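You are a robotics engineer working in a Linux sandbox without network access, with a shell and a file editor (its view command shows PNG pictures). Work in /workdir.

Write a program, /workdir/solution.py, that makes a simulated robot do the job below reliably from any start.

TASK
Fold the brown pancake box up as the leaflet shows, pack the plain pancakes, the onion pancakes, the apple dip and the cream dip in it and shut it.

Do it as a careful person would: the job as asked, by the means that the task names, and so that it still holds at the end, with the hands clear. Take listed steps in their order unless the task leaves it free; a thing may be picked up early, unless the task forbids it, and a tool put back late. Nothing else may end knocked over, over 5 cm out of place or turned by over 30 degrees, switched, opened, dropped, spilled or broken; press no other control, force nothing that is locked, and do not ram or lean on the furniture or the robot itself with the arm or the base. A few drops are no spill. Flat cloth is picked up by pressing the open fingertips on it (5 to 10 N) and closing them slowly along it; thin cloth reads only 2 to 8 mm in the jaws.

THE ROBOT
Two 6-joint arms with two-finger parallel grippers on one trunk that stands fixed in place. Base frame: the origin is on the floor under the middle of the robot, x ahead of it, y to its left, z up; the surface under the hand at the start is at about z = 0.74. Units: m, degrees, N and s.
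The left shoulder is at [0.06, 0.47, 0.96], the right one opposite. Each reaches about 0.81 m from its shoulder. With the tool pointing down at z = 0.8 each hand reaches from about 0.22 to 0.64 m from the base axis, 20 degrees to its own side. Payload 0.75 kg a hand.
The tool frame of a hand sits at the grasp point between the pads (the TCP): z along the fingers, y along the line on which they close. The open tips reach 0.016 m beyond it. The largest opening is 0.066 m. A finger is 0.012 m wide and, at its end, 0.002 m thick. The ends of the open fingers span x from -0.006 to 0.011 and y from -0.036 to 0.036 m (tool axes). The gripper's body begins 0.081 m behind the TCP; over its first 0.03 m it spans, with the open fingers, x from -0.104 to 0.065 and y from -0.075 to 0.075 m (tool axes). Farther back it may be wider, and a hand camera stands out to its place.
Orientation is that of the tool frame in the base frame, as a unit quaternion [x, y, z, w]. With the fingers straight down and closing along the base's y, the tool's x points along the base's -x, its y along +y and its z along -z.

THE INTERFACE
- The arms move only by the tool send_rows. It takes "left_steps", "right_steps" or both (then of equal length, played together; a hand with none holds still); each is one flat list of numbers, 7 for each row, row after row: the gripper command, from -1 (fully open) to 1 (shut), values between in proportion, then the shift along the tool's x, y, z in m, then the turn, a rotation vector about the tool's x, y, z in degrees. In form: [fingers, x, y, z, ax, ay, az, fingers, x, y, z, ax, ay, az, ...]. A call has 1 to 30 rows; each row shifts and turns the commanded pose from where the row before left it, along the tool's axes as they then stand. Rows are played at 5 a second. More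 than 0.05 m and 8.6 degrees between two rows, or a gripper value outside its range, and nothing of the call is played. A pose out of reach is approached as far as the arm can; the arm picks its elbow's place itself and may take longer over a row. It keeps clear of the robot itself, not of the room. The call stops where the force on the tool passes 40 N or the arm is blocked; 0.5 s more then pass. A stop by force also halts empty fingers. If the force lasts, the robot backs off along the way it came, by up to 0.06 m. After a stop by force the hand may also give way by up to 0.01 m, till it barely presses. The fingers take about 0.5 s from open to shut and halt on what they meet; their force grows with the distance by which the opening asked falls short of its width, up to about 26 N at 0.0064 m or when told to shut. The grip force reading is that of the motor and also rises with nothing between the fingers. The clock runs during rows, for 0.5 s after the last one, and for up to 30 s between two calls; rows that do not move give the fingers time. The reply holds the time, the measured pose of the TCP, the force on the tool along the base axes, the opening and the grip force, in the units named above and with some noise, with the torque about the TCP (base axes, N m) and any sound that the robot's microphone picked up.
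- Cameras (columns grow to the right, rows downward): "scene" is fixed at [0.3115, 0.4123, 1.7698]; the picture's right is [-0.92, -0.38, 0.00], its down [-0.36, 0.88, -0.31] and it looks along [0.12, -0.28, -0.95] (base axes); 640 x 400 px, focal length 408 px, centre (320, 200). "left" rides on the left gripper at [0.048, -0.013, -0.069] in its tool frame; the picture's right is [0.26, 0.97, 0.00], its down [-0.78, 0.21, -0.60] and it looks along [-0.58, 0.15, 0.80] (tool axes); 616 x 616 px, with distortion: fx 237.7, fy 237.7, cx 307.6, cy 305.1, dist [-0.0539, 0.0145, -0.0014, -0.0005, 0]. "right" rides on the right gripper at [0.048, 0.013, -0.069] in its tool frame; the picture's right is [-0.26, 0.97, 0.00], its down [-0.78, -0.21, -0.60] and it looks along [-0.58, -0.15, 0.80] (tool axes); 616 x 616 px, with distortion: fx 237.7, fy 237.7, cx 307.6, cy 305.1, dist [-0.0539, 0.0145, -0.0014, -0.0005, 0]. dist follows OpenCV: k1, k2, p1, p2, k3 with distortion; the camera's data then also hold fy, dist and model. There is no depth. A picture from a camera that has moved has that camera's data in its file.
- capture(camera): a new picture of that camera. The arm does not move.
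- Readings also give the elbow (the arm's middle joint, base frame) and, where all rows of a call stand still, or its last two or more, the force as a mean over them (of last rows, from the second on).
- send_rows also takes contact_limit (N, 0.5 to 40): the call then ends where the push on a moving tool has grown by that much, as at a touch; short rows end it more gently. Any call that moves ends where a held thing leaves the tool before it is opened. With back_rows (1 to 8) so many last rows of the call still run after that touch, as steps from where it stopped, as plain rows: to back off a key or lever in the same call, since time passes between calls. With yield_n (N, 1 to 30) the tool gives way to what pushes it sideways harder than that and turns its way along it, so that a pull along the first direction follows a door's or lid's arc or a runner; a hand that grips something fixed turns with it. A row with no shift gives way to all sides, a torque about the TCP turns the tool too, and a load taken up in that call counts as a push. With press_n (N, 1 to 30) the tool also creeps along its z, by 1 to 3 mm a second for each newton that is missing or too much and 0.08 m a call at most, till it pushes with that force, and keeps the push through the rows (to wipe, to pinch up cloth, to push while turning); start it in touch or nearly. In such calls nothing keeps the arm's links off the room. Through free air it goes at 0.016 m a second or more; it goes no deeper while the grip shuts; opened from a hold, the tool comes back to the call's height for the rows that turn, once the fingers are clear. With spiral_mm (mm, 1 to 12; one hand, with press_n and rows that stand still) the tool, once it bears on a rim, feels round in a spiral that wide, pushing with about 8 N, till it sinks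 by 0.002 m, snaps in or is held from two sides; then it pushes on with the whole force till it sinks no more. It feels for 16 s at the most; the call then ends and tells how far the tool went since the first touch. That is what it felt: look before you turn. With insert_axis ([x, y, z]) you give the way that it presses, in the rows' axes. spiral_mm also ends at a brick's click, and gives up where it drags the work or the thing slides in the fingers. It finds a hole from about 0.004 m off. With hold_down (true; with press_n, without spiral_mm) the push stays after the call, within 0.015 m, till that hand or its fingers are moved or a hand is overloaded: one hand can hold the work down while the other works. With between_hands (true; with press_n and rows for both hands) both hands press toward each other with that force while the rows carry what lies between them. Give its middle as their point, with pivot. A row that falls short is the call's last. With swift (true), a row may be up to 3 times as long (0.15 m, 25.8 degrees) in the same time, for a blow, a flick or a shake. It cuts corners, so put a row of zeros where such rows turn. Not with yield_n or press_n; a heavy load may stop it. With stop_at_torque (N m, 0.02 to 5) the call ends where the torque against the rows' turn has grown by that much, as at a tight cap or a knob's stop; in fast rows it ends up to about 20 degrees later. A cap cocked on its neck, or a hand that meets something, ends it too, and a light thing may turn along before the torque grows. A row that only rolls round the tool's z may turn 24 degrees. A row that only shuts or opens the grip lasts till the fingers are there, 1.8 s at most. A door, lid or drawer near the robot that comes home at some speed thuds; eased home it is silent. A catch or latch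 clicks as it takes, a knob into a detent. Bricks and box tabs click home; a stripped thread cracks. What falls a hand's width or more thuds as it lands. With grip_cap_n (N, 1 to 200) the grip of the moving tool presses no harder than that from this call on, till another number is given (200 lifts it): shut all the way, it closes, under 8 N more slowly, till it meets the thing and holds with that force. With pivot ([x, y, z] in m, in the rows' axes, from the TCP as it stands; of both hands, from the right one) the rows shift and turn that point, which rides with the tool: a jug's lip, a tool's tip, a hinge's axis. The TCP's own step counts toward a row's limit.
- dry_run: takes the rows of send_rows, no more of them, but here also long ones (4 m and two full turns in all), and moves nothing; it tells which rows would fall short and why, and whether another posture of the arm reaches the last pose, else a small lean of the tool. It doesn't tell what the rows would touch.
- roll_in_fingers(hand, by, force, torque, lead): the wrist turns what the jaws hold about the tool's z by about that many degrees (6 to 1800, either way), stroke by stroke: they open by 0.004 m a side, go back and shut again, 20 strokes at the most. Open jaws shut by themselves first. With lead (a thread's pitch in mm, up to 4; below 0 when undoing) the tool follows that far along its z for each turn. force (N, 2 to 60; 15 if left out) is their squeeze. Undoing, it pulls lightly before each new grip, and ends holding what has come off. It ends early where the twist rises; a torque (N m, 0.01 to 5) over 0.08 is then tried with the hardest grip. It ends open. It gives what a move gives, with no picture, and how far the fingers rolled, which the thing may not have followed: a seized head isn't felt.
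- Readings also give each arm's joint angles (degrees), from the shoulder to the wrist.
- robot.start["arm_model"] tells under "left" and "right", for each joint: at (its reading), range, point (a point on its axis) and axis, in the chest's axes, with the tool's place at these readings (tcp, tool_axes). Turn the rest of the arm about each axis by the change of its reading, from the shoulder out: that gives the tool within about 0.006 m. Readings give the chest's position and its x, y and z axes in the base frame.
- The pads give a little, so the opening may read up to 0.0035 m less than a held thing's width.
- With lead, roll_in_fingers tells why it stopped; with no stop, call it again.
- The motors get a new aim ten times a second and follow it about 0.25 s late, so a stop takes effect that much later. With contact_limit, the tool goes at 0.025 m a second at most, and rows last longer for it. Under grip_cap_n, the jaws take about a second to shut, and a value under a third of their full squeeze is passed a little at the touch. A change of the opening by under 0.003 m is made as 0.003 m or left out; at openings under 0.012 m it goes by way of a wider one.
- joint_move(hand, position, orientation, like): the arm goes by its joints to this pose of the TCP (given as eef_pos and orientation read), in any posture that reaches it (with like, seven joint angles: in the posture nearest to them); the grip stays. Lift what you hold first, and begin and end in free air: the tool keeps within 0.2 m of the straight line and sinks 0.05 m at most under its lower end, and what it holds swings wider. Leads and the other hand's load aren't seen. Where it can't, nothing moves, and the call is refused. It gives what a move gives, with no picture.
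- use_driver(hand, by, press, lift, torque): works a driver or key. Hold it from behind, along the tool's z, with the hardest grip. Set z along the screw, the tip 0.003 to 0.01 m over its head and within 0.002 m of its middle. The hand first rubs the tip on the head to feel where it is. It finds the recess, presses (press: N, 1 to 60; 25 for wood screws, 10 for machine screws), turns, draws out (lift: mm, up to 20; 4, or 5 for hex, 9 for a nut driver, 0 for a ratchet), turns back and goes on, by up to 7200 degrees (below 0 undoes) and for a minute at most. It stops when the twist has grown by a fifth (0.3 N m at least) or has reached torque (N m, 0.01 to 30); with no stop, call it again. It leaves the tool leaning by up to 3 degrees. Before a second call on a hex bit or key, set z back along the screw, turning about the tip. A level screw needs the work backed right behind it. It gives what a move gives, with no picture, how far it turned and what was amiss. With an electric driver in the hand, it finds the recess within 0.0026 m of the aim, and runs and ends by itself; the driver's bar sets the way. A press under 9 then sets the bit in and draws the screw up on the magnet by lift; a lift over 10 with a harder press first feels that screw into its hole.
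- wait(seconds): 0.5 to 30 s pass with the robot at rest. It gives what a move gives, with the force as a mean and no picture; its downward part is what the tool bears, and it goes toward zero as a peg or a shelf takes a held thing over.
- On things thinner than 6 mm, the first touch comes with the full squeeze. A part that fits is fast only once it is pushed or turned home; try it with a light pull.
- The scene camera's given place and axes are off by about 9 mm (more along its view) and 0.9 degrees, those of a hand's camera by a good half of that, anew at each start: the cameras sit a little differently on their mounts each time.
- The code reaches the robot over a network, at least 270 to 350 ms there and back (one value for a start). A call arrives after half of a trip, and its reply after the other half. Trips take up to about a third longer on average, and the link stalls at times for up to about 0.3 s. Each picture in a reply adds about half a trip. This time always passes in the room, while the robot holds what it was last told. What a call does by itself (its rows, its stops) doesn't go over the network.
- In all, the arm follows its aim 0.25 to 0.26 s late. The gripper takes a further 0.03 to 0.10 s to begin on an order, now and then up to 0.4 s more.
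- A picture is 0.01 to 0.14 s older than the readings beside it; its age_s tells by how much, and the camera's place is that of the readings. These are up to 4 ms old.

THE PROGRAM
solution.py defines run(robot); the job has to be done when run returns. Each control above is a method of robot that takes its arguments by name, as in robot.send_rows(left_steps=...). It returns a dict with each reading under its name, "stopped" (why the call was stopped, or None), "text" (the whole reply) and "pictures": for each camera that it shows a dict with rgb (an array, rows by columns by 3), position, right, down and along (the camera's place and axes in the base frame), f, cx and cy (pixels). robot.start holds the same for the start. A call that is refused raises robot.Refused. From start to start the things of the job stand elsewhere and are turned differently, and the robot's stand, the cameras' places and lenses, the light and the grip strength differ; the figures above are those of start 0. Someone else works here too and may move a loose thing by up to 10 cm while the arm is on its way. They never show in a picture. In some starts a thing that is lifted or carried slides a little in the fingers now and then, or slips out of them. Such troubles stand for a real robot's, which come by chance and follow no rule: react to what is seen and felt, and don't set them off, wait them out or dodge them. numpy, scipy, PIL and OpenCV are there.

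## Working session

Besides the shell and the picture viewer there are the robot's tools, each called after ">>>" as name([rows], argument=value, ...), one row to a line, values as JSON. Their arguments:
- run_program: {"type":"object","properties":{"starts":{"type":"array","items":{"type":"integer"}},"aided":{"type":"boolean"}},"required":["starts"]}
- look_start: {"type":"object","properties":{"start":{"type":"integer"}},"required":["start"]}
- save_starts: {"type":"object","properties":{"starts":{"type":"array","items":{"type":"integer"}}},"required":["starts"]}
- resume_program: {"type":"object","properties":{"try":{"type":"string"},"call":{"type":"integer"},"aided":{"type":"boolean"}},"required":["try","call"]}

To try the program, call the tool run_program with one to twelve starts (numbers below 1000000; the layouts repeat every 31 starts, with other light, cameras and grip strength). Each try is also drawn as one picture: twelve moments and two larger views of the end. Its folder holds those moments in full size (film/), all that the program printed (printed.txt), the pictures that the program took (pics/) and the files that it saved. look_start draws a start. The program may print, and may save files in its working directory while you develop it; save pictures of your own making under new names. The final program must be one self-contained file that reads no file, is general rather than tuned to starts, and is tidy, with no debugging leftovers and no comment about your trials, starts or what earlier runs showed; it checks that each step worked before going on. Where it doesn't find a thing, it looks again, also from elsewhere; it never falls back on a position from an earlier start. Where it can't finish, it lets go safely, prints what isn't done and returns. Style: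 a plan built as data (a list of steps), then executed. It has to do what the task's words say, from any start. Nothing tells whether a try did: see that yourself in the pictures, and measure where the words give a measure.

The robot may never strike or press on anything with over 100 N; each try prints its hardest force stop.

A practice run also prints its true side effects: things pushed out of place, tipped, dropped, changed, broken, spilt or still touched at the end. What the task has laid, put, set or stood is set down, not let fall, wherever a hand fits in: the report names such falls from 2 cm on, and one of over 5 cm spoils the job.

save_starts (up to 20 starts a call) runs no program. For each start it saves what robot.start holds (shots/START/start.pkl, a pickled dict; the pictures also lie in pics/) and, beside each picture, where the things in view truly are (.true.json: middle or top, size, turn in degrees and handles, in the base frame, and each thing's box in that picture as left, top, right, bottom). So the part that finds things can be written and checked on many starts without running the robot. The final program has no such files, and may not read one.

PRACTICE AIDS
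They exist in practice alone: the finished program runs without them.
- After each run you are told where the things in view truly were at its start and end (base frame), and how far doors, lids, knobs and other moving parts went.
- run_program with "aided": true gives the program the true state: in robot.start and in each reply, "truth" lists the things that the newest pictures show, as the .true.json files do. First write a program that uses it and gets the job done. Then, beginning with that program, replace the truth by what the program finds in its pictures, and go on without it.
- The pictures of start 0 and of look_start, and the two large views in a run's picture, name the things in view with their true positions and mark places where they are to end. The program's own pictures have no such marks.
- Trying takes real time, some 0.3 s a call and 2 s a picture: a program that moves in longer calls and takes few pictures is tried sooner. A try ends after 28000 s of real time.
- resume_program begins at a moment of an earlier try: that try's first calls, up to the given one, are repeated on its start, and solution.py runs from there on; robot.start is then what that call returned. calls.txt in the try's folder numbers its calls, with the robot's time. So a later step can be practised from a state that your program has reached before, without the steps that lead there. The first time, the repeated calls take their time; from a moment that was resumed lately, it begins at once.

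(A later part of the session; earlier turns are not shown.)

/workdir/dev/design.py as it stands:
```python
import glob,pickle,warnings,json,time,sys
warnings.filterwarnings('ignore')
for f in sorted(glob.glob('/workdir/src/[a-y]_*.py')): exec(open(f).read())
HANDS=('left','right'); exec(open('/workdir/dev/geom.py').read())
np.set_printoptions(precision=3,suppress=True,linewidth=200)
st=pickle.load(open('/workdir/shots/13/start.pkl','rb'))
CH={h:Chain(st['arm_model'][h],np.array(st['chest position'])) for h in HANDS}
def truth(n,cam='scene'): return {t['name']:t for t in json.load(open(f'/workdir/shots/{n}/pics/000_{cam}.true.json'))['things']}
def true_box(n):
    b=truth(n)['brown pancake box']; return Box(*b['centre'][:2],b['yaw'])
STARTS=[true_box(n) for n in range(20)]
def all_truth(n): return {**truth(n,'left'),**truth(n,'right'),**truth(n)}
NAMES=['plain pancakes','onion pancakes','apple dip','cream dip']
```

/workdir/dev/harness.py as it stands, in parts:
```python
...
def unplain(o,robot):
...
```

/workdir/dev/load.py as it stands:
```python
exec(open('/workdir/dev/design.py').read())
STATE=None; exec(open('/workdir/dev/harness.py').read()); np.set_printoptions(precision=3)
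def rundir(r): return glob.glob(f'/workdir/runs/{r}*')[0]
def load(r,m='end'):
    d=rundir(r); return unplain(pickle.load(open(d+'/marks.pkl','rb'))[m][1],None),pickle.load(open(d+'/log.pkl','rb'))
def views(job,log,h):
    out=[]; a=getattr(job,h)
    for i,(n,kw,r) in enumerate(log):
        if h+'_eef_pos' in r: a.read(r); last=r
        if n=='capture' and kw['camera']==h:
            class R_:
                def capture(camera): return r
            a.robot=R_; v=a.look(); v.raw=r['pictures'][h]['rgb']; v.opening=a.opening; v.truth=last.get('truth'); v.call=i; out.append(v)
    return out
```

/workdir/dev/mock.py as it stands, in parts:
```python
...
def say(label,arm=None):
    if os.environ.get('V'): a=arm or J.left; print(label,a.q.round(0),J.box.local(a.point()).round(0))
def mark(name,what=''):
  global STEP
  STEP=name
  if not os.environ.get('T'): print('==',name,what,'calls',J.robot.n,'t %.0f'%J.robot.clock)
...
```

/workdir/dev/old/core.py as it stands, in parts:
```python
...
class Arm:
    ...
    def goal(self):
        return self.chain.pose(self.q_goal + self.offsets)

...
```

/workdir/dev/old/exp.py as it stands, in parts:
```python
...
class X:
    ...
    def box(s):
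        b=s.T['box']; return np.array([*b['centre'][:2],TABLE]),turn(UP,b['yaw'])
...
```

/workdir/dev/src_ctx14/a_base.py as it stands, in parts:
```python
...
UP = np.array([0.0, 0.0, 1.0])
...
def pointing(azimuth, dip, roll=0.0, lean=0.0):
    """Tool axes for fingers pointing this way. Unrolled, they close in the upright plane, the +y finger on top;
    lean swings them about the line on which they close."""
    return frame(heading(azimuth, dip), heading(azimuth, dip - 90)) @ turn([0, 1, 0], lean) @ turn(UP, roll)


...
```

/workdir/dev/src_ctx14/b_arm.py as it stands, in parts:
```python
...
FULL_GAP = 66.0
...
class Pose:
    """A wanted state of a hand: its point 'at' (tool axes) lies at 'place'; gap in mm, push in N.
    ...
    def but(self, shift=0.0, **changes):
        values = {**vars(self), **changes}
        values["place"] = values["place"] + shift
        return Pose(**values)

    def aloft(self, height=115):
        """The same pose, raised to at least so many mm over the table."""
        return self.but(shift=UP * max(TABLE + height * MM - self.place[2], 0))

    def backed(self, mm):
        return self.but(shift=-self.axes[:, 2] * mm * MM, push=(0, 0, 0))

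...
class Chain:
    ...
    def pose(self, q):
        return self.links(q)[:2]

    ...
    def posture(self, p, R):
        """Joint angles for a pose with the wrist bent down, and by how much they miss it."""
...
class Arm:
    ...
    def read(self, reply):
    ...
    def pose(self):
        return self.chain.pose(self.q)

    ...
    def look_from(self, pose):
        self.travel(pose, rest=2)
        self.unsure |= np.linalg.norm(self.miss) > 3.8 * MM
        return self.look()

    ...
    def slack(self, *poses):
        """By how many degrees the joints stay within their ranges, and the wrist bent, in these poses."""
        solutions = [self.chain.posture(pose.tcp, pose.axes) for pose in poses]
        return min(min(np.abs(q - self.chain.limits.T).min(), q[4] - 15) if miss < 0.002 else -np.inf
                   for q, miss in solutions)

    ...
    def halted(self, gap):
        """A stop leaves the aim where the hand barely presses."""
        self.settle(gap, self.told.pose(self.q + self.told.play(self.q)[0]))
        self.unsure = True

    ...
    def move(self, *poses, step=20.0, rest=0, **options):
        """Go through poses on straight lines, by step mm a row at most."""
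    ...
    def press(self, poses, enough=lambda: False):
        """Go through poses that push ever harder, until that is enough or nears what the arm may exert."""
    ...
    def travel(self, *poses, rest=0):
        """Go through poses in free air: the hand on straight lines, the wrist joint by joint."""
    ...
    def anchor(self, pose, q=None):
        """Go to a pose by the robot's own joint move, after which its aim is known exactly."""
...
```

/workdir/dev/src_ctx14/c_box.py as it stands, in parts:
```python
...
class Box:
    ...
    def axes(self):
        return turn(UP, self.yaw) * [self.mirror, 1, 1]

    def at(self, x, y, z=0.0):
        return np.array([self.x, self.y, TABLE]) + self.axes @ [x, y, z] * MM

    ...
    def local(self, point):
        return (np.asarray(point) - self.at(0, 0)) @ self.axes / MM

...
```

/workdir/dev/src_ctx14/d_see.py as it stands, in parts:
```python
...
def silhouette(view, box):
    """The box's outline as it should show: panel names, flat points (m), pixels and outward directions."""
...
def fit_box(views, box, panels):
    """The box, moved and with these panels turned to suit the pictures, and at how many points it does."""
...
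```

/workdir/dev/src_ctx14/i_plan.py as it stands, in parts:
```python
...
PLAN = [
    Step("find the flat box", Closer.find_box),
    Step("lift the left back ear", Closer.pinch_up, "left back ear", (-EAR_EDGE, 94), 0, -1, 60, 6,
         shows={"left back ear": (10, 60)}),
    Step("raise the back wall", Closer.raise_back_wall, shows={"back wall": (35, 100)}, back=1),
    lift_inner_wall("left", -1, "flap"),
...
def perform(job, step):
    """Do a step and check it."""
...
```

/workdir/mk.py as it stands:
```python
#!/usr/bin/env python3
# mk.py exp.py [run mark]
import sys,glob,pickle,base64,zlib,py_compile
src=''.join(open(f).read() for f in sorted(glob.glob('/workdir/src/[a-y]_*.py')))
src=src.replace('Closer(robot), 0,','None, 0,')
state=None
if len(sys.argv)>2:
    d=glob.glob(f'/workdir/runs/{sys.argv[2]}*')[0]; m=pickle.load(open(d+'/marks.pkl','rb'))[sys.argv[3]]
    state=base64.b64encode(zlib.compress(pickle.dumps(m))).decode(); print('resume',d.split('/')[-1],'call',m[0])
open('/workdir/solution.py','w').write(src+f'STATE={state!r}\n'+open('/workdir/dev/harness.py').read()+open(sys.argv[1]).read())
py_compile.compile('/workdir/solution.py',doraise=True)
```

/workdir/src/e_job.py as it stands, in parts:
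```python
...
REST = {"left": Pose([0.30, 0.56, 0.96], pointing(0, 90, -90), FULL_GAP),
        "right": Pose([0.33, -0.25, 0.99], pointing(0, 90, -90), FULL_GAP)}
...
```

```bash
cd /workdir; cat dev/replay.py; cat dev/stubs.py
```

```text
# replay.py run last_step mark:call... : rebuilds marks.pkl of a final-build run from its pictures
import sys,os
ARGS=sys.argv[1:]
src=open('/workdir/dev/mock.py').read()
head=src[:src.index('from scipy.spatial import cKDTree')].replace('ARGS=sys.argv[1:]','')
exec(head)
from PIL import Image
d=rundir(ARGS[0]); n=int(d.split('start')[1]); files=sorted(f for f in glob.glob(d+'/pics/*.png') if '/000_' not in f)
caps=[int(l.split()[0]) for l in open(d+'/calls.txt') if 'capture' in l]
class Replay(Mock):
    k=0
    def capture(s,camera):
        f=files[s.k]; s.k+=1; assert camera in f.split('/')[-1],(camera,f)
        p=json.load(open(f[:-3]+'json')); p['rgb']=np.array(Image.open(f).convert('RGB')); s.last=caps[s.k-1]; return dict(stopped=None,pictures={camera:p})
_req=require
def require(c,why,*k):
    if not c and not re.search('slipped|missed|between|click|come down',why): raise Trouble(why)
def say(label,arm=None): pass
M=Replay(pickle.load(open(f'/workdir/shots/{n}/start.pkl','rb'))); M.last=0; J=TOP()(Logged(M,0))
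for i in range(int(ARGS[1])+1):
    J.next=i; MARKS[str(i)]=(M.last,plain(J))
    print('==',i,PLAN[i].what,'last capture',M.last,flush=True)
    if i<int(ARGS[1]): perform(J,PLAN[i])
pickle.dump(MARKS,open(d+'/marks.pkl','wb'))
Finder.locate=lambda *a,**k: True
def search(v,box,*a): return box,1
def _found(s): s.calibrated=True
PLAN[0].action=_found
Arm.look=lambda s: None
_req=require
def require(c,why,*k):
    if not c and not re.search('slipped|missed|stands at|between|click|come down',why): raise Trouble(why)
WORLD={}
_put=Packer.put
def put2(s,arm,name,foot,*a): _put(s,arm,name,foot,*a); WORLD[name]=foot
Packer.put=put2
def find_tubs(v,near,half):
    if not WORLD: T=all_truth(NOW); WORLD.update({k:np.array([*T[k]['centre'][:2],0.744]) for k in NAMES if k in T})
    return {k:p for k,p in WORLD.items() if np.abs(p-near).max()<half*MM}
```

```bash
cd /workdir; ls runs/082_start29/pics/*.png | wc -l; grep -c capture runs/082_start29/calls.txt; FAST=1 timeout 560 python3 dev/replay.py 082_start29 37 2>&1 | tail -32
```

```text
97
94
spot onion pancakes [ 0.296 -0.241  0.744] 0
  fit [-0.4 -0.1 -0.1] 152 agree 0.98
spot onion pancakes [0.289 0.123 0.74 ] 4
spot onion pancakes [0.288 0.123 0.74 ] 1
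in box {'apple dip': array([432.248, -59.981]), 'cream dip': array([ 353.521, -158.987]), 'plain pancakes': array([-34.8  ,  34.379]), 'onion pancakes': array([35.311, 33.736])}
== 29 pack the apple dip last capture 436
spot apple dip [ 0.394 -0.231  0.744] 3
spot apple dip [ 0.393 -0.231  0.744] 1
  fit [ 0.1  0.2 -0. ] 148 agree 0.97
spot apple dip [0.287 0.119 0.74 ] 1
spot apple dip [0.287 0.119 0.74 ] 0
in box {'cream dip': array([ 353.778, -158.995]), 'plain pancakes': array([-34.876,  33.371]), 'onion pancakes': array([35.301, 33.747]), 'apple dip': array([-35.037, -29.755])}
== 30 pack the cream dip last capture 470
spot cream dip [ 0.288 -0.159  0.744] 1
spot cream dip [ 0.288 -0.16   0.744] 1
  fit [0.1 0.  0.1] 153 agree 0.98
spot cream dip [0.286 0.12  0.74 ] 1
spot cream dip [0.286 0.12  0.74 ] 0
in box {'plain pancakes': array([-33.816,  33.369]), 'onion pancakes': array([36.362, 33.612]), 'cream dip': array([ 33.951, -31.374]), 'apple dip': array([-36.091, -29.622])}
== 31 see that all four tubs are in the box last capture 504
== 32 bend the lid's end flap last capture 504
  fit [-0.4 -0.4 -0.1] 157 agree 0.97
  fit [-1.2 -0.8  0.5] 410 agree 1.00 tuck 60 lid 1
== 33 bend the lid's left wing last capture 526
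  fit [-2.8  2.4 -1.9] 380 agree 0.98 left wing 91 lid -2
== 34 bend the lid's right wing last capture 542
  fit [ 0.7  2.  -0.9] 382 agree 0.98 right wing 94 lid -2
== 35 lower the lid last capture 567
  fit [-2.7 -1.1 -0.2] 359 agree 0.92 lid 36
== 36 shut the lid last capture 583
  fit [ 0.9 -0.4 -0.2] 549 agree 0.97 lid 84
== 37 take the hands away last capture 608
```

```bash
cd /workdir; sed -n 1,200p src/a_base.py | grep -n "def pointing" -A16; cat > ex/lidt.py <<'E'
HIDE+=['ear','rim','inner','outer','wall top']
def looks(j,tag):
    for place,ang in [((-230,-20,70),(0,20,90)),((-190,-20,130),(0,48,90)),((0,40,135),(90,80,90)),((-40,60,135),(70,75,90))]:
        try:
            j.left.travel(j.left.goal.aloft(150)); j.left.look_from(Pose(j.box.at(*place), j.box.pointing(*ang), FULL_GAP)); say(tag)
        except Trouble as e: print('no view',place,e)
def main(j):
    mark('36'); perform(j,PLAN[36]); mark('shut')
    looks(j,'look')
    arm=j.left; pose=Pose(j.box.at(0,-45,66), j.box.pointing(0,90,-90), FULL_GAP)
    arm.travel(pose.backed(70)); arm.move(pose.backed(22),step=10); say('over')
    for mm in (16,12,8,4,0): arm.move(pose.backed(mm),step=2,rest=1); say(f'down {mm}')
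    arm.press([pose.but(push=-UP*f) for f in (5,10,15,20)])
    arm.move(pose,pose.backed(10),step=2); say('up'); arm.move(pose.backed(70),step=10); say('off'); mark('pressed')
    looks(j,'look')
E
./mk.py ex/lidt.py 082_start29 36; cat dev/mock.py | tail -40
```

```text
82:def pointing(azimuth, dip, roll=0.0, lean=0.0):
83-    """Tool axes for fingers pointing this way. Unrolled, they close in the upright plane, the +y finger on top;
84-    lean swings them about the line on which they close."""
85-    return frame(heading(azimuth, dip), heading(azimuth, dip - 90)) @ turn([0, 1, 0], lean) @ turn(UP, roll)
86-
87-
88-def sweep(first, last, step):
89-    """Values from first to last, both included, no more than step apart."""
90-    return np.linspace(first, last, int(np.ceil(abs(last - first) / step)) + 1)
91-
92-
93-def ramp(x, xs, ys):
94-    return float(np.interp(x, xs, ys))
95-
96-
resume 082_start29 call 583
        items=[]; k=0
        for p,q in track:
            items.append((WAY[min(k,len(WAY)-1)][0],p.gap,q))
            if k<len(WAY) and np.allclose(p.tcp,WAY[k][1].tcp,atol=1e-6) and np.allclose(p.axes,WAY[k][1].axes,atol=1e-6): k+=1
    if items and not os.environ.get("FAST"): check(self,items)
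    return _play(self,track,**kw)
def steer2(self,way,*a,**kw):
    global WAY
    WAY=way
    try: return _steer(self,way,*a,**kw)
    finally: WAY=None
TRAVEL=False; _travel=Arm.travel
def travel2(*a,**k):
    global TRAVEL
    TRAVEL=True
    try: return _travel(*a,**k)
    finally: TRAVEL=False
Arm.travel=travel2; Arm.play=play2; Folder.steer=steer2
exec(open('/workdir/dev/stubs.py').read())
def say(label,arm=None):
    if os.environ.get('V'): a=arm or J.left; print(label,a.q.round(0),J.box.local(a.point()).round(0))
def mark(name,what=''):
  global STEP
  STEP=name
  if not os.environ.get('T'): print('==',name,what,'calls',J.robot.n,'t %.0f'%J.robot.clock)
exec(open(ARGS[0]).read())
if len(ARGS)==3 and '_' in ARGS[1]:
    job,L=load(ARGS[1],ARGS[2]); n=NOW=int(ARGS[1].split('start')[1])%31; s0=L[0][2] if 'arm_model' in L[0][2] else pickle.load(open(f'/workdir/shots/{n}/start.pkl','rb')); del L; m=Mock(s0); R_=Logged(m,0); J=job; J.robot=R_
    for h in HANDS:
        a=getattr(J,h); a.robot=R_; m.q[h]=a.q.copy(); m.put(h,*a.aim)
    todo=[None]
else: todo=ARGS[1:]
for n in todo:
    if n is not None:
        n=NOW=int(n); print('start',n); R_=Logged(Mock(pickle.load(open(f'/workdir/shots/{n}/start.pkl','rb'))),0); J=TOP()(R_); J.box=STARTS[n]
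        for h in HANDS: getattr(J,h).anchor(REST[h])
    try: main(J)
    except Trouble as e:
        import traceback; print('TROUBLE',e,[f'{f.name}:{f.lineno}' for f in traceback.extract_tb(e.__traceback__)][2:])
    mark('end')
```

```bash
cd /workdir; cat > dev/t_v.py <<'E'
exec(open('/workdir/dev/load.py').read())
job=unplain(pickle.load(open(rundir('082_start29')+'/marks.pkl','rb'))['37'][1],None); arm=job.left; b=job.box
for place,ang in [((-230,-20,70),(0,20,90)),((-190,-20,130),(0,48,90)),((0,40,135),(90,80,90)),((-40,60,135),(70,75,90)),((-20,40,135),(45,80,90)),((0,-45,66),(0,90,-90)),((0,-45,66),(0,90,90)),((-20,-45,66),(0,70,90))]:
    p=Pose(b.at(*place),b.pointing(*ang),FULL_GAP); q,m=arm.chain.posture(p.tcp,p.axes)
    print(place,ang,arm.slack(p),q.round(0),'cam',b.local(p.tcp+p.axes@arm.mount[0]).round(0),(b.axes.T@p.axes@arm.mount[1][:,2]).round(2))
E
python3 dev/t_v.py
```

```text
(-230, -20, 70) (0, 20, 90) 29.089046325811267 [-27.  39. 117.  57.  84.  22.] cam [-297.   -6.  150.] [ 0.56 -0.15 -0.81]
(-190, -20, 130) (0, 48, 90) 50.59506872659057 [-12.  12. 124.  46.  66.  51.] cam [-211.   -6.  232.] [ 0.11 -0.15 -0.98]
(0, 40, 135) (90, 80, 90) 37.101075936091036 [  37.   24.   91.  -10.   61. -136.] cam [-14.  76. 233.] [ 0.15 -0.42 -0.89]
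(-40, 60, 135) (70, 75, 90) 9.309022907294377 [  30.   19.  100.   -7.   50. -164.] cam [-44.  90. 235.] [ 0.02 -0.37 -0.93]
(-20, 40, 135) (45, 80, 90) 5.815497636078248 [ 31.  20.  96.  -0.  56. 168.] cam [ -5.  75. 233.] [-0.19 -0.41 -0.89]
(0, -45, 66) (0, 90, -90) 39.39653814960788 [ 41.  25. 103.  -3.  54. -46.] cam [-52. -59. 156.] [ 0.57  0.15 -0.81]
(0, -45, 66) (0, 90, 90) 38.94895032516708 [ 40.  25. 104.  -2.  54. 134.] cam [ 52. -31. 156.] [-0.57 -0.15 -0.81]
(-20, -45, 66) (0, 70, 90) 23.452294489997215 [ 29.  18. 119.  27.  38.  99.] cam [ -2. -31. 168.] [-0.26 -0.15 -0.95]
```

>>> resume_program(try="082_start29", call=583, aided=true)

```text
start 29: the program ran to its end; ended at 1607 s after 64 calls; force stops 0; side effects: none; picture: runs/084_start29/film.png
truly, at the start (base frame, m): brown pancake box middle [0.305, 0.151, 0.741], turned -72.0 degrees; plain pancakes middle [0.381, -0.143, 0.757], turned -83.0 degrees; brown pancake box inside top [0.309, 0.152, 0.743], turned -72.0 degrees; onion pancakes middle [0.295, -0.235, 0.757], turned -83.0 degrees; apple dip middle [0.391, -0.224, 0.757], turned -83.0 degrees; cream dip middle [0.285, -0.154, 0.757], turned -83.0 degrees; small red tray middle [0.338, -0.189, 0.746], turned -83.0 degrees; brown pancake box back wall middle [0.4, 0.183, 0.741], turned to -0.0 degrees (shut 90.0, open 0.0); brown pancake box right outer wall middle [0.348, 0.023, 0.741], turned to 0.0 degrees (shut 90.0, open 0.0); brown pancake box front wall middle [0.21, 0.119, 0.741], turned to 0.0 degrees (shut 90.0, open 0.0); brown pancake box right inner wall middle [0.37, -0.043, 0.741], turned to 0.0 degrees (shut 90.0, open 0.0); brown pancake box right back ear middle [0.441, 0.058,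 0.741], turned to 0.0 degrees (shut 90.0, open 0.0); brown pancake box right wall top middle [0.359, -0.01, 0.741], turned to 0.0 degrees (shut 90.0, open 0.0); brown pancake box right front ear middle [0.252, -0.005, 0.741], turned to -0.0 degrees (shut 90.0, open 0.0); brown pancake box left outer wall middle [0.262, 0.279, 0.741], turned to 0.0 degrees (shut 90.0, open 0.0); brown pancake box left back ear middle [0.358, 0.307, 0.741], turned to 0.0 degrees (shut 90.0, open 0.0)
truly, at the end (base frame, m): brown pancake box lid middle [0.418, 0.211, 0.802], turned to 90.9 degrees (shut 90.0, open 0.0); brown pancake box left wall top middle [0.41, 0.311, 0.804], turned to 94.4 degrees (shut 90.0, open 0.0); brown pancake box back wall middle [0.485, 0.215, 0.773], turned to 91.1 degrees (shut 90.0, open 0.0); brown pancake box left lid wing middle [0.41, 0.303, 0.778], turned to 89.0 degrees (shut 90.0, open 0.0); brown pancake box left inner wall middle [0.411, 0.307, 0.773], turned to 84.9 degrees (shut 90.0, open 0.0); brown pancake box left outer wall middle [0.41, 0.314, 0.773], turned to 89.6 degrees (shut 90.0, open 0.0); brown pancake box tuck flap middle [0.351, 0.206, 0.772], turned to 88.8 degrees (shut 90.0, open 0.0); brown pancake box right wall top middle [0.424, 0.111, 0.804], turned to 93.6 degrees (shut 90.0, open 0.0); brown pancake box front wall middle [0.348, 0.206, 0.773], turned to 89.2 degrees (shut 90.0, open 0.0); brown pancake box right lid wing middle [0.423, 0.12, 0.779], turned to 92.7 degrees (shut 90.0, open 0.0); brown pancake box right inner wall middle [0.424, 0.115, 0.773], turned to 85.8 degrees (shut 90.0, open 0.0); brown pancake box right outer wall middle [0.424, 0.107, 0.773], turned to 89.6 degrees (shut 90.0, open 0.0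); small red tray middle [0.338, -0.189, 0.746], turned -83.0 degrees; pancake box leaflet middle [0.783, 0.144, 0.873], turned -82.0 degrees
truly, parts that move: brown pancake box back wall turns from 90 (shut) to 0 (open) degrees: -0 at the start, -0 to 155.1 on the way, 91.1 at the end; brown pancake box right outer wall turns from 90 (shut) to 0 (open) degrees: 0 at the start, -5.6 to 90.5 on the way, 89.6 at the end; brown pancake box front wall turns from 90 (shut) to 0 (open) degrees: 0 at the start, 0 to 151 on the way, 89.2 at the end; brown pancake box right inner wall turns from 90 (shut) to 0 (open) degrees: 0 at the start, 0 to 111.9 on the way, 85.8 at the end; brown pancake box right back ear turns from 90 (shut) to 0 (open) degrees: 0 at the start, -28.7 to 157.8 on the way, 89.6 at the end; brown pancake box right wall top turns from 90 (shut) to 0 (open) degrees: 0 at the start, -0.4 to 98.2 on the way, 93.6 at the end; brown pancake box right front ear turns from 90 (shut) to 0 (open) degrees: -0 at the start, -35.7 to 169.3 on the way, 89.6 at the end; brown pancake box left outer wall turns from 90 (shut) to 0 (open) degrees: 0 at the start, -0.5 to 90.5 on the way, 89.6 at the end
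w~91 fw=89 llw=89 l=91 rlw=93 tf=89
#598 off l(-21,-35,115) e(-1.3,-0.9,-2.5) F(1,1,-8) op66.0 | d(-7,-1,1) bw~91 fw=89 l=91 rlw=93 tf=89
  fit [ 1.9 -0.4 -0.1] 569 agree 0.99 lid 86
#608 looked l(-201,-22,120) e(-0.4,0.0,0.4) F(-2,1,4) op66.0 | d(-8,-2,1) bw=91 fw=89 llw=89 l=91 tf=89
== shut  #608 t=1534 d(-8,-2,1) bw=91 fw=89 llw=89 l=91 tf=89
#611 look l(-230,-21,70) e(-0.3,-0.6,0.1) F(3,-6,4) op66.0 | d(-8,-2,1) bw=91 fw=89 llw=89 l=91 tf=89
#614 look l(-190,-20,131) e(-0.4,0.1,0.8) F(-2,9,-6) op66.0 | d(-8,-2,1) bw=91 fw=89 llw=89 l=91 tf=89
#618 look l(0,40,135) e(0.3,-0.2,0.5) F(-7,-8,0) op66.0 | d(-8,-2,1) bw=91 fw=89 llw=89 l=91 rlw=93 tf=89
#621 look l(-40,62,136) e(-0.4,1.7,0.9) F(6,11,-3) op66.0 | d(-8,-2,1) bw=91 fw=89 llw=89 l=91 tf=89
#623 over l(1,-45,89) e(1.2,-0.3,1.2) F(1,1,4) op66.0 | d(-8,-2,1) fw=89 llw=89 l=91 rlw=93 tf=89
#624 down 16 l(1,-45,83) e(1.2,-0.4,1.4) F(1,1,4) op66.0 | d(-8,-2,1) fw=89 llw=89 l=91 rlw=93 tf=89
#625 down 12 l(2,-45,79) e(1.6,0.0,0.9) F(-0,1,4) op66.0 | d(-8,-2,1) fw=89 llw=89 l=91 rlw=93 tf=89
#626 down 8 l(1,-45,74) e(1.4,0.0,0.4) F(-0,-1,4) op66.0 | d(-8,-2,1) fw=89 llw=89 l=91 rlw=93 tf=89
#627 down 4 l(2,-45,71) e(1.5,-0.0,0.8) F(0,0,3) op66.0 | d(-8,-2,1) fw=89 llw=89 l=91 rlw=93 tf=89
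#628 down 0 l(2,-45,67) e(1.8,-0.3,0.7) F(0,0,4) op66.0 | d(-8,-2,1) fw=89 llw=89 l=91 rlw=93 tf=89
#629 press l(1,-46,64) e(0.9,-1.3,-2.0) F(1,0,5) op66.0 | d(-8,-2,1) fw=89 llw=89 l=91 rlw=93 tf=89
#630 press l(1,-46,64) e(0.8,-1.2,-2.1) F(-1,-0,8) op66.0 | d(-8,-2,1) fw=89 llw=89 l=91 rlw=93 tf=89
#631 press l(1,-46,64) e(0.8,-1.2,-2.1) F(-1,-0,15) op66.0 | d(-8,-2,1) fw=89 llw=89 l=91 rlw=93 tf=89
#632 press l(1,-46,64) e(0.8,-1.0,-2.1) F(-2,-3,18) op65.7 | d(-8,-2,1) fw=89 llw=89 l=91 rlw=93 tf=89
#633 up l(1,-46,76) e(0.7,-1.1,-0.5) F(1,1,-8) op66.0 | d(-8,-2,1) fw=89 llw=89 l=91 rlw=93 tf=89
#634 off l(0,-46,136) e(0.5,-1.1,-0.3) F(1,1,-7) op66.0 | d(-8,-2,1) fw=89 llw=89 l=91 rlw=93 tf=89
== pressed  #634 t=1580 d(-8,-2,1) fw=89 llw=89 l=91 rlw=93 tf=89
#637 look l(-230,-20,71) e(-0.4,0.3,1.2) F(-1,1,3) op66.0 | d(-8,-2,1) bw=91 fw=89 llw=89 l=91 tf=89
#640 look l(-190,-19,131) e(0.1,1.2,0.7) F(-1,10,-5) op66.0 | d(-8,-2,1) bw=91 fw=89 llw=89 l=91 tf=89
#644 look l(-0,41,136) e(-0.3,0.8,0.9) F(-6,-7,1) op66.0 | d(-8,-2,1) bw=91 llw=89 l=91 rlw=93 tf=89
#647 look l(-40,61,136) e(0.4,1.0,1.1) F(7,10,-3) op66.0 | d(-8,-2,1) bw=91 fw=89 llw=89 l=91 tf=89
== end  #647 t=1606 d(-8,-2,1) bw=91 fw=89 llw=89 l=91 tf=89
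```

```bash
cd /workdir; head -20 runs/084_start29/printed.txt | cut -c1-190; sed -n 584,600p runs/084_start29/calls.txt | tr '\n' ';'
```

```text
== 36  #583 t=1480 d(-7,-2,1) bw~91 fw=90 llw=87 l=35 rlw=93 tf=64
#587 astride l(-21,-5,131) e(-0.8,-2.2,-1.4) F(8,9,-1) op54.8 | d(-7,-2,1) bw~91 fw=90 llw=88 l=49 rlw=93 tf=75
#588 astride l(-21,-11,124) e(-1.0,-3.3,-3.2) F(7,5,-1) op49.5 | d(-7,-2,1) bw~91 fw=90 llw=88 l=55 rlw=93 tf=90
#589 astride l(-20,-15,120) e(-0.4,-4.4,-3.5) F(7,3,-1) op40.9 | d(-7,-2,1) bw~91 fw=90 llw=88 l=59 rlw=93 tf=107
#590 astride l(-20,-23,108) e(0.1,-5.1,-3.6) F(-1,-3,5) op38.0 | d(-7,-2,1) bw~90 fw=90 llw=88 l=67 rlw=93 tf=109
#591 STOP stopped in row 3 (left hand): the held thing left the tool; the commanded pose is now the measured one
#593 astride l(-20,-27,97) e(-0.1,-4.0,-3.4) F(-7,-7,4) op38.0 | d(-7,-1,1) bw~91 fw=90 llw=89 l=72 rlw=93 tf=102
#594 astride l(-21,-27,89) e(-0.7,-0.3,-1.6) F(-6,-4,4) op40.9 | d(-7,-1,1) bw~91 fw=90 llw=89 l=76 rlw=94 tf=100
#595 freed l(-23,-23,83) e(-2.8,5.3,-1.0) F(-4,-1,5) op66.0 | d(-7,-1,1) bw~91 fw=90 llw=89 l=79 rlw=98 tf=98
#596 down l(-24,-28,65) e(-3.7,2.5,-2.9) F(0,3,7) op66.0 | d(-7,-1,1) bw~91 fw=89 llw=89 l=90 rlw=95 tf=90
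#597 pushed l(-24,-29,63) e(-3.8,1.3,-5.1) F(-2,-1,11) op66.0 | d(-7,-1,1) bw~91 fw=89 llw=89 l=91 rlw=93 tf=89
#598 off l(-21,-35,115) e(-1.3,-0.9,-2.5) F(1,1,-8) op66.0 | d(-7,-1,1) bw~91 fw=89 l=91 rlw=93 tf=89
  fit [ 1.9 -0.4 -0.1] 569 agree 0.99 lid 86
#608 looked l(-201,-22,120) e(-0.4,0.0,0.4) F(-2,1,4) op66.0 | d(-8,-2,1) bw=91 fw=89 llw=89 l=91 tf=89
== shut  #608 t=1534 d(-8,-2,1) bw=91 fw=89 llw=89 l=91 tf=89
#611 look l(-230,-21,70) e(-0.3,-0.6,0.1) F(3,-6,4) op66.0 | d(-8,-2,1) bw=91 fw=89 llw=89 l=91 tf=89
#614 look l(-190,-20,131) e(-0.4,0.1,0.8) F(-2,9,-6) op66.0 | d(-8,-2,1) bw=91 fw=89 llw=89 l=91 tf=89
#618 look l(0,40,135) e(0.3,-0.2,0.5) F(-7,-8,0) op66.0 | d(-8,-2,1) bw=91 fw=89 llw=89 l=91 rlw=93 tf=89
#621 look l(-40,62,136) e(-0.4,1.7,0.9) F(6,11,-3) op66.0 | d(-8,-2,1) bw=91 fw=89 llw=89 l=91 tf=89
#623 over l(1,-45,89) e(1.2,-0.3,1.2) F(1,1,4) op66.0 | d(-8,-2,1) fw=89 llw=89 l=91 rlw=93 tf=89
584 1486.7 s send_rows;585 1488.5 s send_rows;586 1490.5 s send_rows;587 1492.6 s send_rows;588 1494.6 s send_rows;589 1496.8 s send_rows;590 1498.2 s send_rows;591 1500.6 s send_rows;592 1502.4 s send_rows;593 1503.4 s send_rows;594 1505.2 s send_rows;595 1507.0 s send_rows;596 1508.8 s send_rows;597 1510.4 s send_rows;598 1512.6 s send_rows;599 1514.4 s send_rows;600 1516.8 s send_rows;
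```

```bash
cd /workdir; cat > ex/peek.py <<'E'
def main(j):
    for a in (j.left,j.right): a.read(j.robot.start); say('now',a)
    print(j.robot.start['text'][:1500])
E
./mk.py ex/peek.py 082_start29 36
```

```text
resume 082_start29 call 583
```

>>> resume_program(try="082_start29", call=598, aided=true)

```text
start 29: the program ran to its end; ended at 1514 s after 0 calls; force stops 0; side effects: cake box right dust is still touched; cake box right roll is still touched; picture: runs/085_start29/film.png
truly, at the start (base frame, m): brown pancake box middle [0.305, 0.151, 0.741], turned -72.0 degrees; plain pancakes middle [0.381, -0.143, 0.757], turned -83.0 degrees; brown pancake box inside top [0.309, 0.152, 0.743], turned -72.0 degrees; onion pancakes middle [0.295, -0.235, 0.757], turned -83.0 degrees; apple dip middle [0.391, -0.224, 0.757], turned -83.0 degrees; cream dip middle [0.285, -0.154, 0.757], turned -83.0 degrees; small red tray middle [0.338, -0.189, 0.746], turned -83.0 degrees; brown pancake box back wall middle [0.4, 0.183, 0.741], turned to -0.0 degrees (shut 90.0, open 0.0); brown pancake box right outer wall middle [0.348, 0.023, 0.741], turned to 0.0 degrees (shut 90.0, open 0.0); brown pancake box front wall middle [0.21, 0.119, 0.741], turned to 0.0 degrees (shut 90.0, open 0.0); brown pancake box right inner wall middle [0.37, -0.043, 0.741], turned to 0.0 degrees (shut 90.0, open 0.0); brown pancake box right back ear middle [0.441, 0.058, 0.741], turned to 0.0 degrees (shut 90.0, open 0.0); brown pancake box right wall top middle [0.359, -0.01, 0.741], turned to 0.0 degrees (shut 90.0, open 0.0); brown pancake box right front ear middle [0.252, -0.005, 0.741], turned to -0.0 degrees (shut 90.0, open 0.0); brown pancake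 box left outer wall middle [0.262, 0.279, 0.741], turned to 0.0 degrees (shut 90.0, open 0.0); brown pancake box left back ear middle [0.358, 0.307, 0.741], turned to 0.0 degrees (shut 90.0, open 0.0)
truly, at the end (base frame, m): brown pancake box middle [0.417, 0.211, 0.741], turned -86.0 degrees; plain pancakes middle [0.447, 0.249, 0.756], turned -141.0 degrees; apple dip middle [0.384, 0.245, 0.756], turned -132.0 degrees; brown pancake box right wall top middle [0.424, 0.111, 0.804], turned to 93.6 degrees (shut 90.0, open 0.0); brown pancake box right lid wing middle [0.419, 0.128, 0.79], turned to 113.0 degrees (shut 90.0, open 0.0); brown pancake box right outer wall middle [0.424, 0.108, 0.773], turned to 89.5 degrees (shut 90.0, open 0.0); brown pancake box right inner wall middle [0.423, 0.115, 0.773], turned to 85.8 degrees (shut 90.0, open 0.0); brown pancake box right front ear middle [0.386, 0.108, 0.772], turned to 89.6 degrees (shut 90.0, open 0.0); brown pancake box tuck flap middle [0.351, 0.206, 0.791], turned to 95.8 degrees (shut 90.0, open 0.0); brown pancake box lid middle [0.418, 0.211, 0.812], turned to 83.0 degrees (shut 90.0, open 0.0); brown pancake box front wall middle [0.348, 0.206, 0.773], turned to 89.5 degrees (shut 90.0, open 0.0); brown pancake box left wall top middle [0.41, 0.311, 0.804], turned to 94.4 degrees (shut 90.0, open 0.0); brown pancake box left lid wing middle [0.407, 0.303, 0.788], turned to 88.8 degrees (shut 90.0, open 0.0); brown pancake box left inner wall middle [0.41, 0.307, 0.773], turned to 84.9 degrees (shut 90.0, open 0.0); brown pancake box back wall middle [0.485, 0.216, 0.773], turned to 90.9 degrees (shut 90.0, open 0.0); brown pancake box left outer wall middle [0.409, 0.314, 0.773], turned to 89.6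 degrees (shut 90.0, open 0.0)
truly, parts that move: brown pancake box back wall turns from 90 (shut) to 0 (open) degrees: -0 at the start, -0 to 90.9 on the way, 90.9 at the end; brown pancake box right outer wall turns from 90 (shut) to 0 (open) degrees: 0 at the start, 0 to 89.8 on the way, 89.5 at the end; brown pancake box front wall turns from 90 (shut) to 0 (open) degrees: 0 at the start, 0 to 89.5 on the way, 89.5 at the end; brown pancake box right inner wall turns from 90 (shut) to 0 (open) degrees: 0 at the start, 0 to 85.8 on the way, 85.8 at the end; brown pancake box right back ear turns from 90 (shut) to 0 (open) degrees: 0 at the start, 0 to 0 on the way, 0 at the end; brown pancake box right wall top turns from 90 (shut) to 0 (open) degrees: 0 at the start, 0 to 93.6 on the way, 93.6 at the end; brown pancake box right front ear turns from 90 (shut) to 0 (open) degrees: -0 at the start, -0 to 89.6 on the way, 89.6 at the end; brown pancake box left outer wall turns from 90 (shut) to 0 (open) degrees: 0 at the start, 0 to 89.6 on the way, 89.6 at the end
#583 now l(-20,-68,112) e(180.6,-50.4,-7.7) F(2,2,-6) op65.7 | d(-7,-1,1) bw=91 fw=90 liw=85 llw=89 lwt=94 l=83 rfe=90 riw=86 rlw=113 row=90 rwt=94 tf=96
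#583 now r(97,-11,67) e(-1.6,0.5,1.1) F(-4,5,26) op60.1 | d(-7,-1,1) bw=91 fw=90 liw=85 llw=89 lwt=94 l=83 rfe=90 riw=86 rlw=113 row=90 rwt=94 tf=96
clock: 1514.3
left_eef_pos: [0.3472, 0.2276, 0.8677]
left_orientation: [0.693, 0.719, 0.049, 0.002]
left_force: [2.0, -2.3, -6.2]
left_moment: [0.01, -0.11, -0.02]
left_opening: 0.0657
left_grasp_force: 0.0
left_joint angles: [43.1, 13.5, 0.0, 111.4, -6.8, 55.1, -40.9]
left_elbow: [0.1529, 0.3831, 1.2381]
right_eef_pos: [0.4057, 0.0986, 0.8075]
right_orientation: [-0.549, 0.551, 0.455, 0.434]
right_force: [4.3, 4.7, 26.1]
right_moment: [0.31, 0.04, -0.03]
right_opening: 0.0601
right_grasp_force: 0.1
right_joint angles: [46.8, 61.1, 0.0, 71.6, 114.9, 49.1, -135.7]
right_elbow: [0.259, -0.2581, 1.053]
left joints allow a turn about the tool's z of: [130.0, -210.0]
chest position: [-0.0002, 0.0, 0.9597]
chest axes: [[1.0, 0.0, 0.0004], [0.0, 1.0, 0.0001], [-0.0004, -0.0001, 1.0]]
== end  #583 t=1514 d(-7,-1,1) bw=91 fw=90 liw=85 llw=89 lwt=94 l=83 rfe=90 riw=86 rlw=113 row=90 rwt=94 tf=96
```

```bash
cd /workdir; cat > ex/lidt2.py <<'E'
HIDE+=['ear','rim','inner','outer','wall top']
def looks(j,tag):
    for place,ang in [((-215,-10,240),(0,38,90)),((-200,-20,120),(0,48,90)),((-230,-20,70),(0,20,90)),((0,40,135),(90,80,90)),((0,70,150),(90,85,90))]:
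        try:
            j.left.travel(j.left.goal.aloft(150)); j.left.look_from(Pose(j.box.at(*place), j.box.pointing(*ang), FULL_GAP)); say(tag)
        except Trouble as e: print('no view',place,e)
def main(j):
    for a in (j.left,j.right): a.read(j.robot.start); a.halted(FULL_GAP); a.anchor(REST[a.name])
    mark('ajar'); looks(j,'look')
    arm=j.left; pose=Pose(j.box.at(-10,-45,66), j.box.pointing(0,90,-90), 0)
    arm.travel(pose.backed(90)); arm.move(pose.backed(35),step=10); say('over')
    for mm in (16,12,8,4,0): arm.move(pose.backed(mm),step=2,rest=1); say(f'down {mm}')
    arm.press([pose.but(push=-UP*f) for f in (5,10,15)])
    arm.move(pose,pose.backed(10),step=2); say('up'); arm.move(pose.backed(70),step=10); say('off'); mark('pressed')
    looks(j,'look')
E
./mk.py ex/lidt2.py 082_start29 37
```

```text
resume 082_start29 call 608
```

>>> resume_program(try="082_start29", call=610, aided=true)

```text
start 29: the program ran to its end; ended at 1624 s after 46 calls; force stops 0; side effects: none; picture: runs/086_start29/film.png
truly, at the start (base frame, m): brown pancake box middle [0.305, 0.151, 0.741], turned -72.0 degrees; plain pancakes middle [0.381, -0.143, 0.757], turned -83.0 degrees; brown pancake box inside top [0.309, 0.152, 0.743], turned -72.0 degrees; onion pancakes middle [0.295, -0.235, 0.757], turned -83.0 degrees; apple dip middle [0.391, -0.224, 0.757], turned -83.0 degrees; cream dip middle [0.285, -0.154, 0.757], turned -83.0 degrees; small red tray middle [0.338, -0.189, 0.746], turned -83.0 degrees; brown pancake box back wall middle [0.4, 0.183, 0.741], turned to -0.0 degrees (shut 90.0, open 0.0); brown pancake box right outer wall middle [0.348, 0.023, 0.741], turned to 0.0 degrees (shut 90.0, open 0.0); brown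 pancake box front wall middle [0.21, 0.119, 0.741], turned to 0.0 degrees (shut 90.0, open 0.0); brown pancake box right inner wall middle [0.37, -0.043, 0.741], turned to 0.0 degrees (shut 90.0, open 0.0); brown pancake box right back ear middle [0.441, 0.058, 0.741], turned to 0.0 degrees (shut 90.0, open 0.0); brown pancake box right wall top middle [0.359, -0.01, 0.741], turned to 0.0 degrees (shut 90.0, open 0.0); brown pancake box right front ear middle [0.252, -0.005, 0.741], turned to -0.0 degrees (shut 90.0, open 0.0); brown pancake box left outer wall middle [0.262, 0.279, 0.741], turned to 0.0 degrees (shut 90.0, open 0.0); brown pancake box left back ear middle [0.358, 0.307, 0.741], turned to 0.0 degrees (shut 90.0, open 0.0)
truly, at the end (base frame, m): brown pancake box lid middle [0.417, 0.211, 0.802], turned to 91.0 degrees (shut 90.0, open 0.0); brown pancake box back wall middle [0.485, 0.216, 0.773], turned to 91.0 degrees (shut 90.0, open 0.0); brown pancake box right wall top middle [0.423, 0.111, 0.804], turned to 93.6 degrees (shut 90.0, open 0.0); brown pancake box left wall top middle [0.41, 0.311, 0.804], turned to 94.4 degrees (shut 90.0, open 0.0); brown pancake box left lid wing middle [0.41, 0.303, 0.778], turned to 89.0 degrees (shut 90.0, open 0.0); brown pancake box right inner wall middle [0.423, 0.115, 0.773], turned to 85.8 degrees (shut 90.0, open 0.0); brown pancake box left inner wall middle [0.41, 0.307, 0.773], turned to 84.9 degrees (shut 90.0, open 0.0); brown pancake box right outer wall middle [0.424, 0.108, 0.773], turned to 89.6 degrees (shut 90.0, open 0.0); brown pancake box left outer wall middle [0.409, 0.314, 0.773], turned to 89.6 degrees (shut 90.0, open 0.0); brown pancake box front wall middle [0.347, 0.206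, 0.773], turned to 89.4 degrees (shut 90.0, open 0.0); small red tray middle [0.338, -0.189, 0.746], turned -83.0 degrees; pancake box leaflet middle [0.783, 0.144, 0.873], turned -82.0 degrees
truly, parts that move: brown pancake box back wall turns from 90 (shut) to 0 (open) degrees: -0 at the start, -0 to 91 on the way, 91 at the end; brown pancake box right outer wall turns from 90 (shut) to 0 (open) degrees: 0 at the start, 0 to 89.6 on the way, 89.6 at the end; brown pancake box front wall turns from 90 (shut) to 0 (open) degrees: 0 at the start, 0 to 89.5 on the way, 89.4 at the end; brown pancake box right inner wall turns from 90 (shut) to 0 (open) degrees: 0 at the start, 0 to 85.8 on the way, 85.8 at the end; brown pancake box right back ear turns from 90 (shut) to 0 (open) degrees: 0 at the start, 0 to 0 on the way, 0 at the end; brown pancake box right wall top turns from 90 (shut) to 0 (open) degrees: 0 at the start, 0 to 93.6 on the way, 93.6 at the end; brown pancake box right front ear turns from 90 (shut) to 0 (open) degrees: -0 at the start, -0 to -0 on the way, -0 at the end; brown pancake box left outer wall turns from 90 (shut) to 0 (open) degrees: 0 at the start, 0 to 89.6 on the way, 89.6 at the end
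== ajar  #610 t=1544 d(-7,-1,1) bw=91 fw=90 llw=89 l=83 rlw=93 tf=96
#613 look l(-215,-12,240) e(-0.3,-1.8,0.1) F(3,-8,-1) op65.7 | d(-7,-1,1) bw=91 fw=90 llw=89 l=83 rlw=93 tf=96
#616 look l(-201,-20,119) e(-0.5,-0.4,-0.9) F(-2,1,3) op65.7 | d(-7,-1,1) bw=91 fw=90 llw=89 l=83 rlw=93 tf=96
#619 look l(-231,-20,71) e(-0.5,-0.2,1.1) F(3,-6,4) op65.7 | d(-7,-1,1) bw=91 fw=90 llw=89 l=83 rlw=93 tf=96
#623 look l(0,40,136) e(0.2,0.5,0.8) F(-5,-5,1) op65.7 | d(-7,-1,1) bw=91 fw=90 llw=89 l=83 rlw=93 tf=96
#626 look l(-2,70,150) e(-1.9,-0.3,-0.1) F(-7,-10,-1) op65.7 | d(-7,-1,1) bw=91 fw=90 llw=89 l=83 rlw=93 tf=96
#628 over l(-9,-45,102) e(1.0,0.1,1.5) F(-0,1,4) op0.0 | d(-7,-1,1) bw=91 fw=90 llw=89 l=83 rlw=93 tf=96
#629 down 16 l(-9,-45,84) e(1.2,-0.3,1.6) F(1,1,4) op0.0 | d(-7,-1,1) bw=91 fw=90 llw=89 l=83 rlw=93 tf=96
#630 down 12 l(-9,-45,80) e(1.1,-0.2,1.7) F(1,2,6) op0.0 | d(-7,-1,1) bw=91 fw=90 llw=89 l=83 rlw=93 tf=96
#631 down 8 l(-9,-46,76) e(0.8,-0.5,2.4) F(-0,0,6) op0.0 | d(-7,-1,1) bw=91 fw=90 llw=89 l=84 rlw=93 tf=95
#632 down 4 l(-9,-45,72) e(1.2,-0.4,1.9) F(1,0,6) op0.0 | d(-7,-1,1) bw=91 fw=90 llw=89 l=86 rlw=93 tf=93
#633 down 0 l(-9,-45,68) e(1.3,-0.4,2.4) F(0,0,6) op0.0 | d(-7,-1,1) bw=91 fw=90 llw=89 l=88 rlw=93 tf=91
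#634 press l(-9,-46,65) e(1.1,-0.6,-1.0) F(2,2,6) op0.0 | d(-7,-1,1) bw=91 fw=90 llw=89 l=90 rlw=93 tf=90
#635 press l(-10,-47,63) e(0.2,-1.6,-3.4) F(3,2,9) op0.0 | d(-7,-1,1) bw=91 fw=89 llw=89 l=91 rlw=93 tf=89
#636 press l(-10,-47,63) e(0.2,-1.6,-3.4) F(-2,-1,11) op0.0 | d(-7,-1,1) bw=91 fw=89 llw=89 l=91 rlw=93 tf=89
#637 up l(-10,-46,76) e(0.1,-1.1,-0.1) F(0,1,-7) op0.0 | d(-7,-1,1) bw=91 fw=89 llw=89 l=91 rlw=93 tf=89
#638 off l(-9,-46,137) e(0.8,-0.8,0.5) F(1,2,-6) op0.0 | d(-7,-1,1) bw=91 fw=89 llw=89 l=91 rlw=93 tf=89
== pressed  #638 t=1594 d(-7,-1,1) bw=91 fw=89 llw=89 l=91 rlw=93 tf=89
#641 look l(-215,-10,241) e(-0.2,0.3,1.1) F(-0,0,4) op66.0 | d(-7,-1,1) bw=91 fw=89 llw=89 l=91 rlw=93 tf=89
#644 look l(-200,-19,120) e(-0.3,0.5,0.1) F(0,1,3) op66.0 | d(-7,-1,1) bw=91 fw=89 llw=89 l=91 rlw=93 tf=89
#647 look l(-230,-20,71) e(-0.0,0.3,1.1) F(3,-6,3) op66.0 | d(-7,-1,1) bw=91 fw=89 llw=89 l=91 rlw=93 tf=89
#651 look l(0,39,136) e(0.3,-0.7,0.8) F(-5,-8,1) op66.0 | d(-7,-1,1) bw=91 fw=89 llw=89 l=91 rlw=93 tf=89
#654 look l(-1,71,151) e(-0.8,0.6,0.6) F(-7,-10,-1) op66.0 | d(-7,-1,1) bw=91 fw=89 llw=89 l=91 rlw=93 tf=89
== end  #654 t=1623 d(-7,-1,1) bw=91 fw=89 llw=89 l=91 rlw=93 tf=89
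```

```bash
cd /workdir; cat > dev/t_lid.py <<'E'
exec(open('/workdir/dev/load.py').read())
job,log=load('086','ajar'); vs=views(job,log,'left'); print([v.call for v in vs])
b0=job.box.but({"lid":90,"tuck":90}); print({k:round(v) for k,v in b0.folds.items() if v})
for off,tag in ((0,83),(5,91)):
    for sel in ([0,1],[2],[3],[4],[1,3],[1,4],[1,2]):
        V=[vs[off+i] for i in sel]; print(tag,sel,end=' '); fit_box(V,b0,["lid"])
ims=[]
for k in (2,3,4,7,8,9):
    v=vs[k]; b,_=fit_box([v],b0,["lid"])
    im=np.clip(v.rgb,0,255).astype(np.uint8)[...,::-1].copy(); n,f,px,o=silhouette(v,b)
    for nm,p in zip(n,px): cv2.circle(im,tuple(np.round(p).astype(int)),1,(0,0,255) if nm in('lid','tuck') else (0,255,0),-1)
    ims.append(im[:420])
cv2.imwrite('/tmp/ov.png',np.vstack([np.hstack(ims[:3]),np.hstack(ims[3:])]))
E
python3 dev/t_lid.py
```

```text
[5, 8, 11, 15, 18, 33, 36, 39, 43, 46]
{'front wall': 90, 'back wall': 90, 'lid': 90, 'tuck': 90, 'left front ear': 90, 'left back ear': 90, 'left outer': 90, 'left rim': 90, 'left inner': 90, 'left wing': 91, 'right front ear': 90, 'right back ear': 90, 'right outer': 90, 'right rim': 90, 'right inner': 90, 'right wing': 94}
83 [0, 1]   fit [-0.   0.2 -0.1] 574 agree 0.97 lid 84
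83 [2]   fit [-0.1 -0.   0. ] 239 agree 0.96 lid 84
83 [3]   fit [4.  0.2 0. ] 180 agree 1.00 lid 83
83 [4]   fit [3.9 0.2 0. ] 193 agree 1.00 lid 83
83 [1, 3]   fit [-0.  -0.2  0.1] 325 agree 0.82 lid 85
83 [1, 4]   fit [-0.1 -0.2  0.1] 328 agree 0.97 lid 85
83 [1, 2]   fit [-0.1 -0.1 -0.1] 450 agree 0.96 lid 84
91 [0, 1]   fit [0.4 0.4 0.1] 563 agree 0.99 lid 86
91 [2]   fit [-0.1 -0.2 -0. ] 257 agree 0.98 lid 89
91 [3]   fit [ 3.9  0.2 -0. ] 188 agree 1.00 lid 88
91 [4]   fit [3.4 0.3 0.1] 199 agree 1.00 lid 89
91 [1, 3]   fit [3.8 0.2 0. ] 274 agree 0.82 lid 88
91 [1, 4]   fit [2.3 0.2 0.4] 269 agree 0.98 lid 89
91 [1, 2]   fit [-0.2 -0.1 -0. ] 413 agree 0.98 lid 89
  fit [-0.1 -0.   0. ] 239 agree 0.96 lid 84
  fit [4.  0.2 0. ] 180 agree 1.00 lid 83
  fit [3.9 0.2 0. ] 193 agree 1.00 lid 83
  fit [-0.1 -0.2 -0. ] 257 agree 0.98 lid 89
  fit [ 3.9  0.2 -0. ] 188 agree 1.00 lid 88
  fit [3.4 0.3 0.1] 199 agree 1.00 lid 89
```

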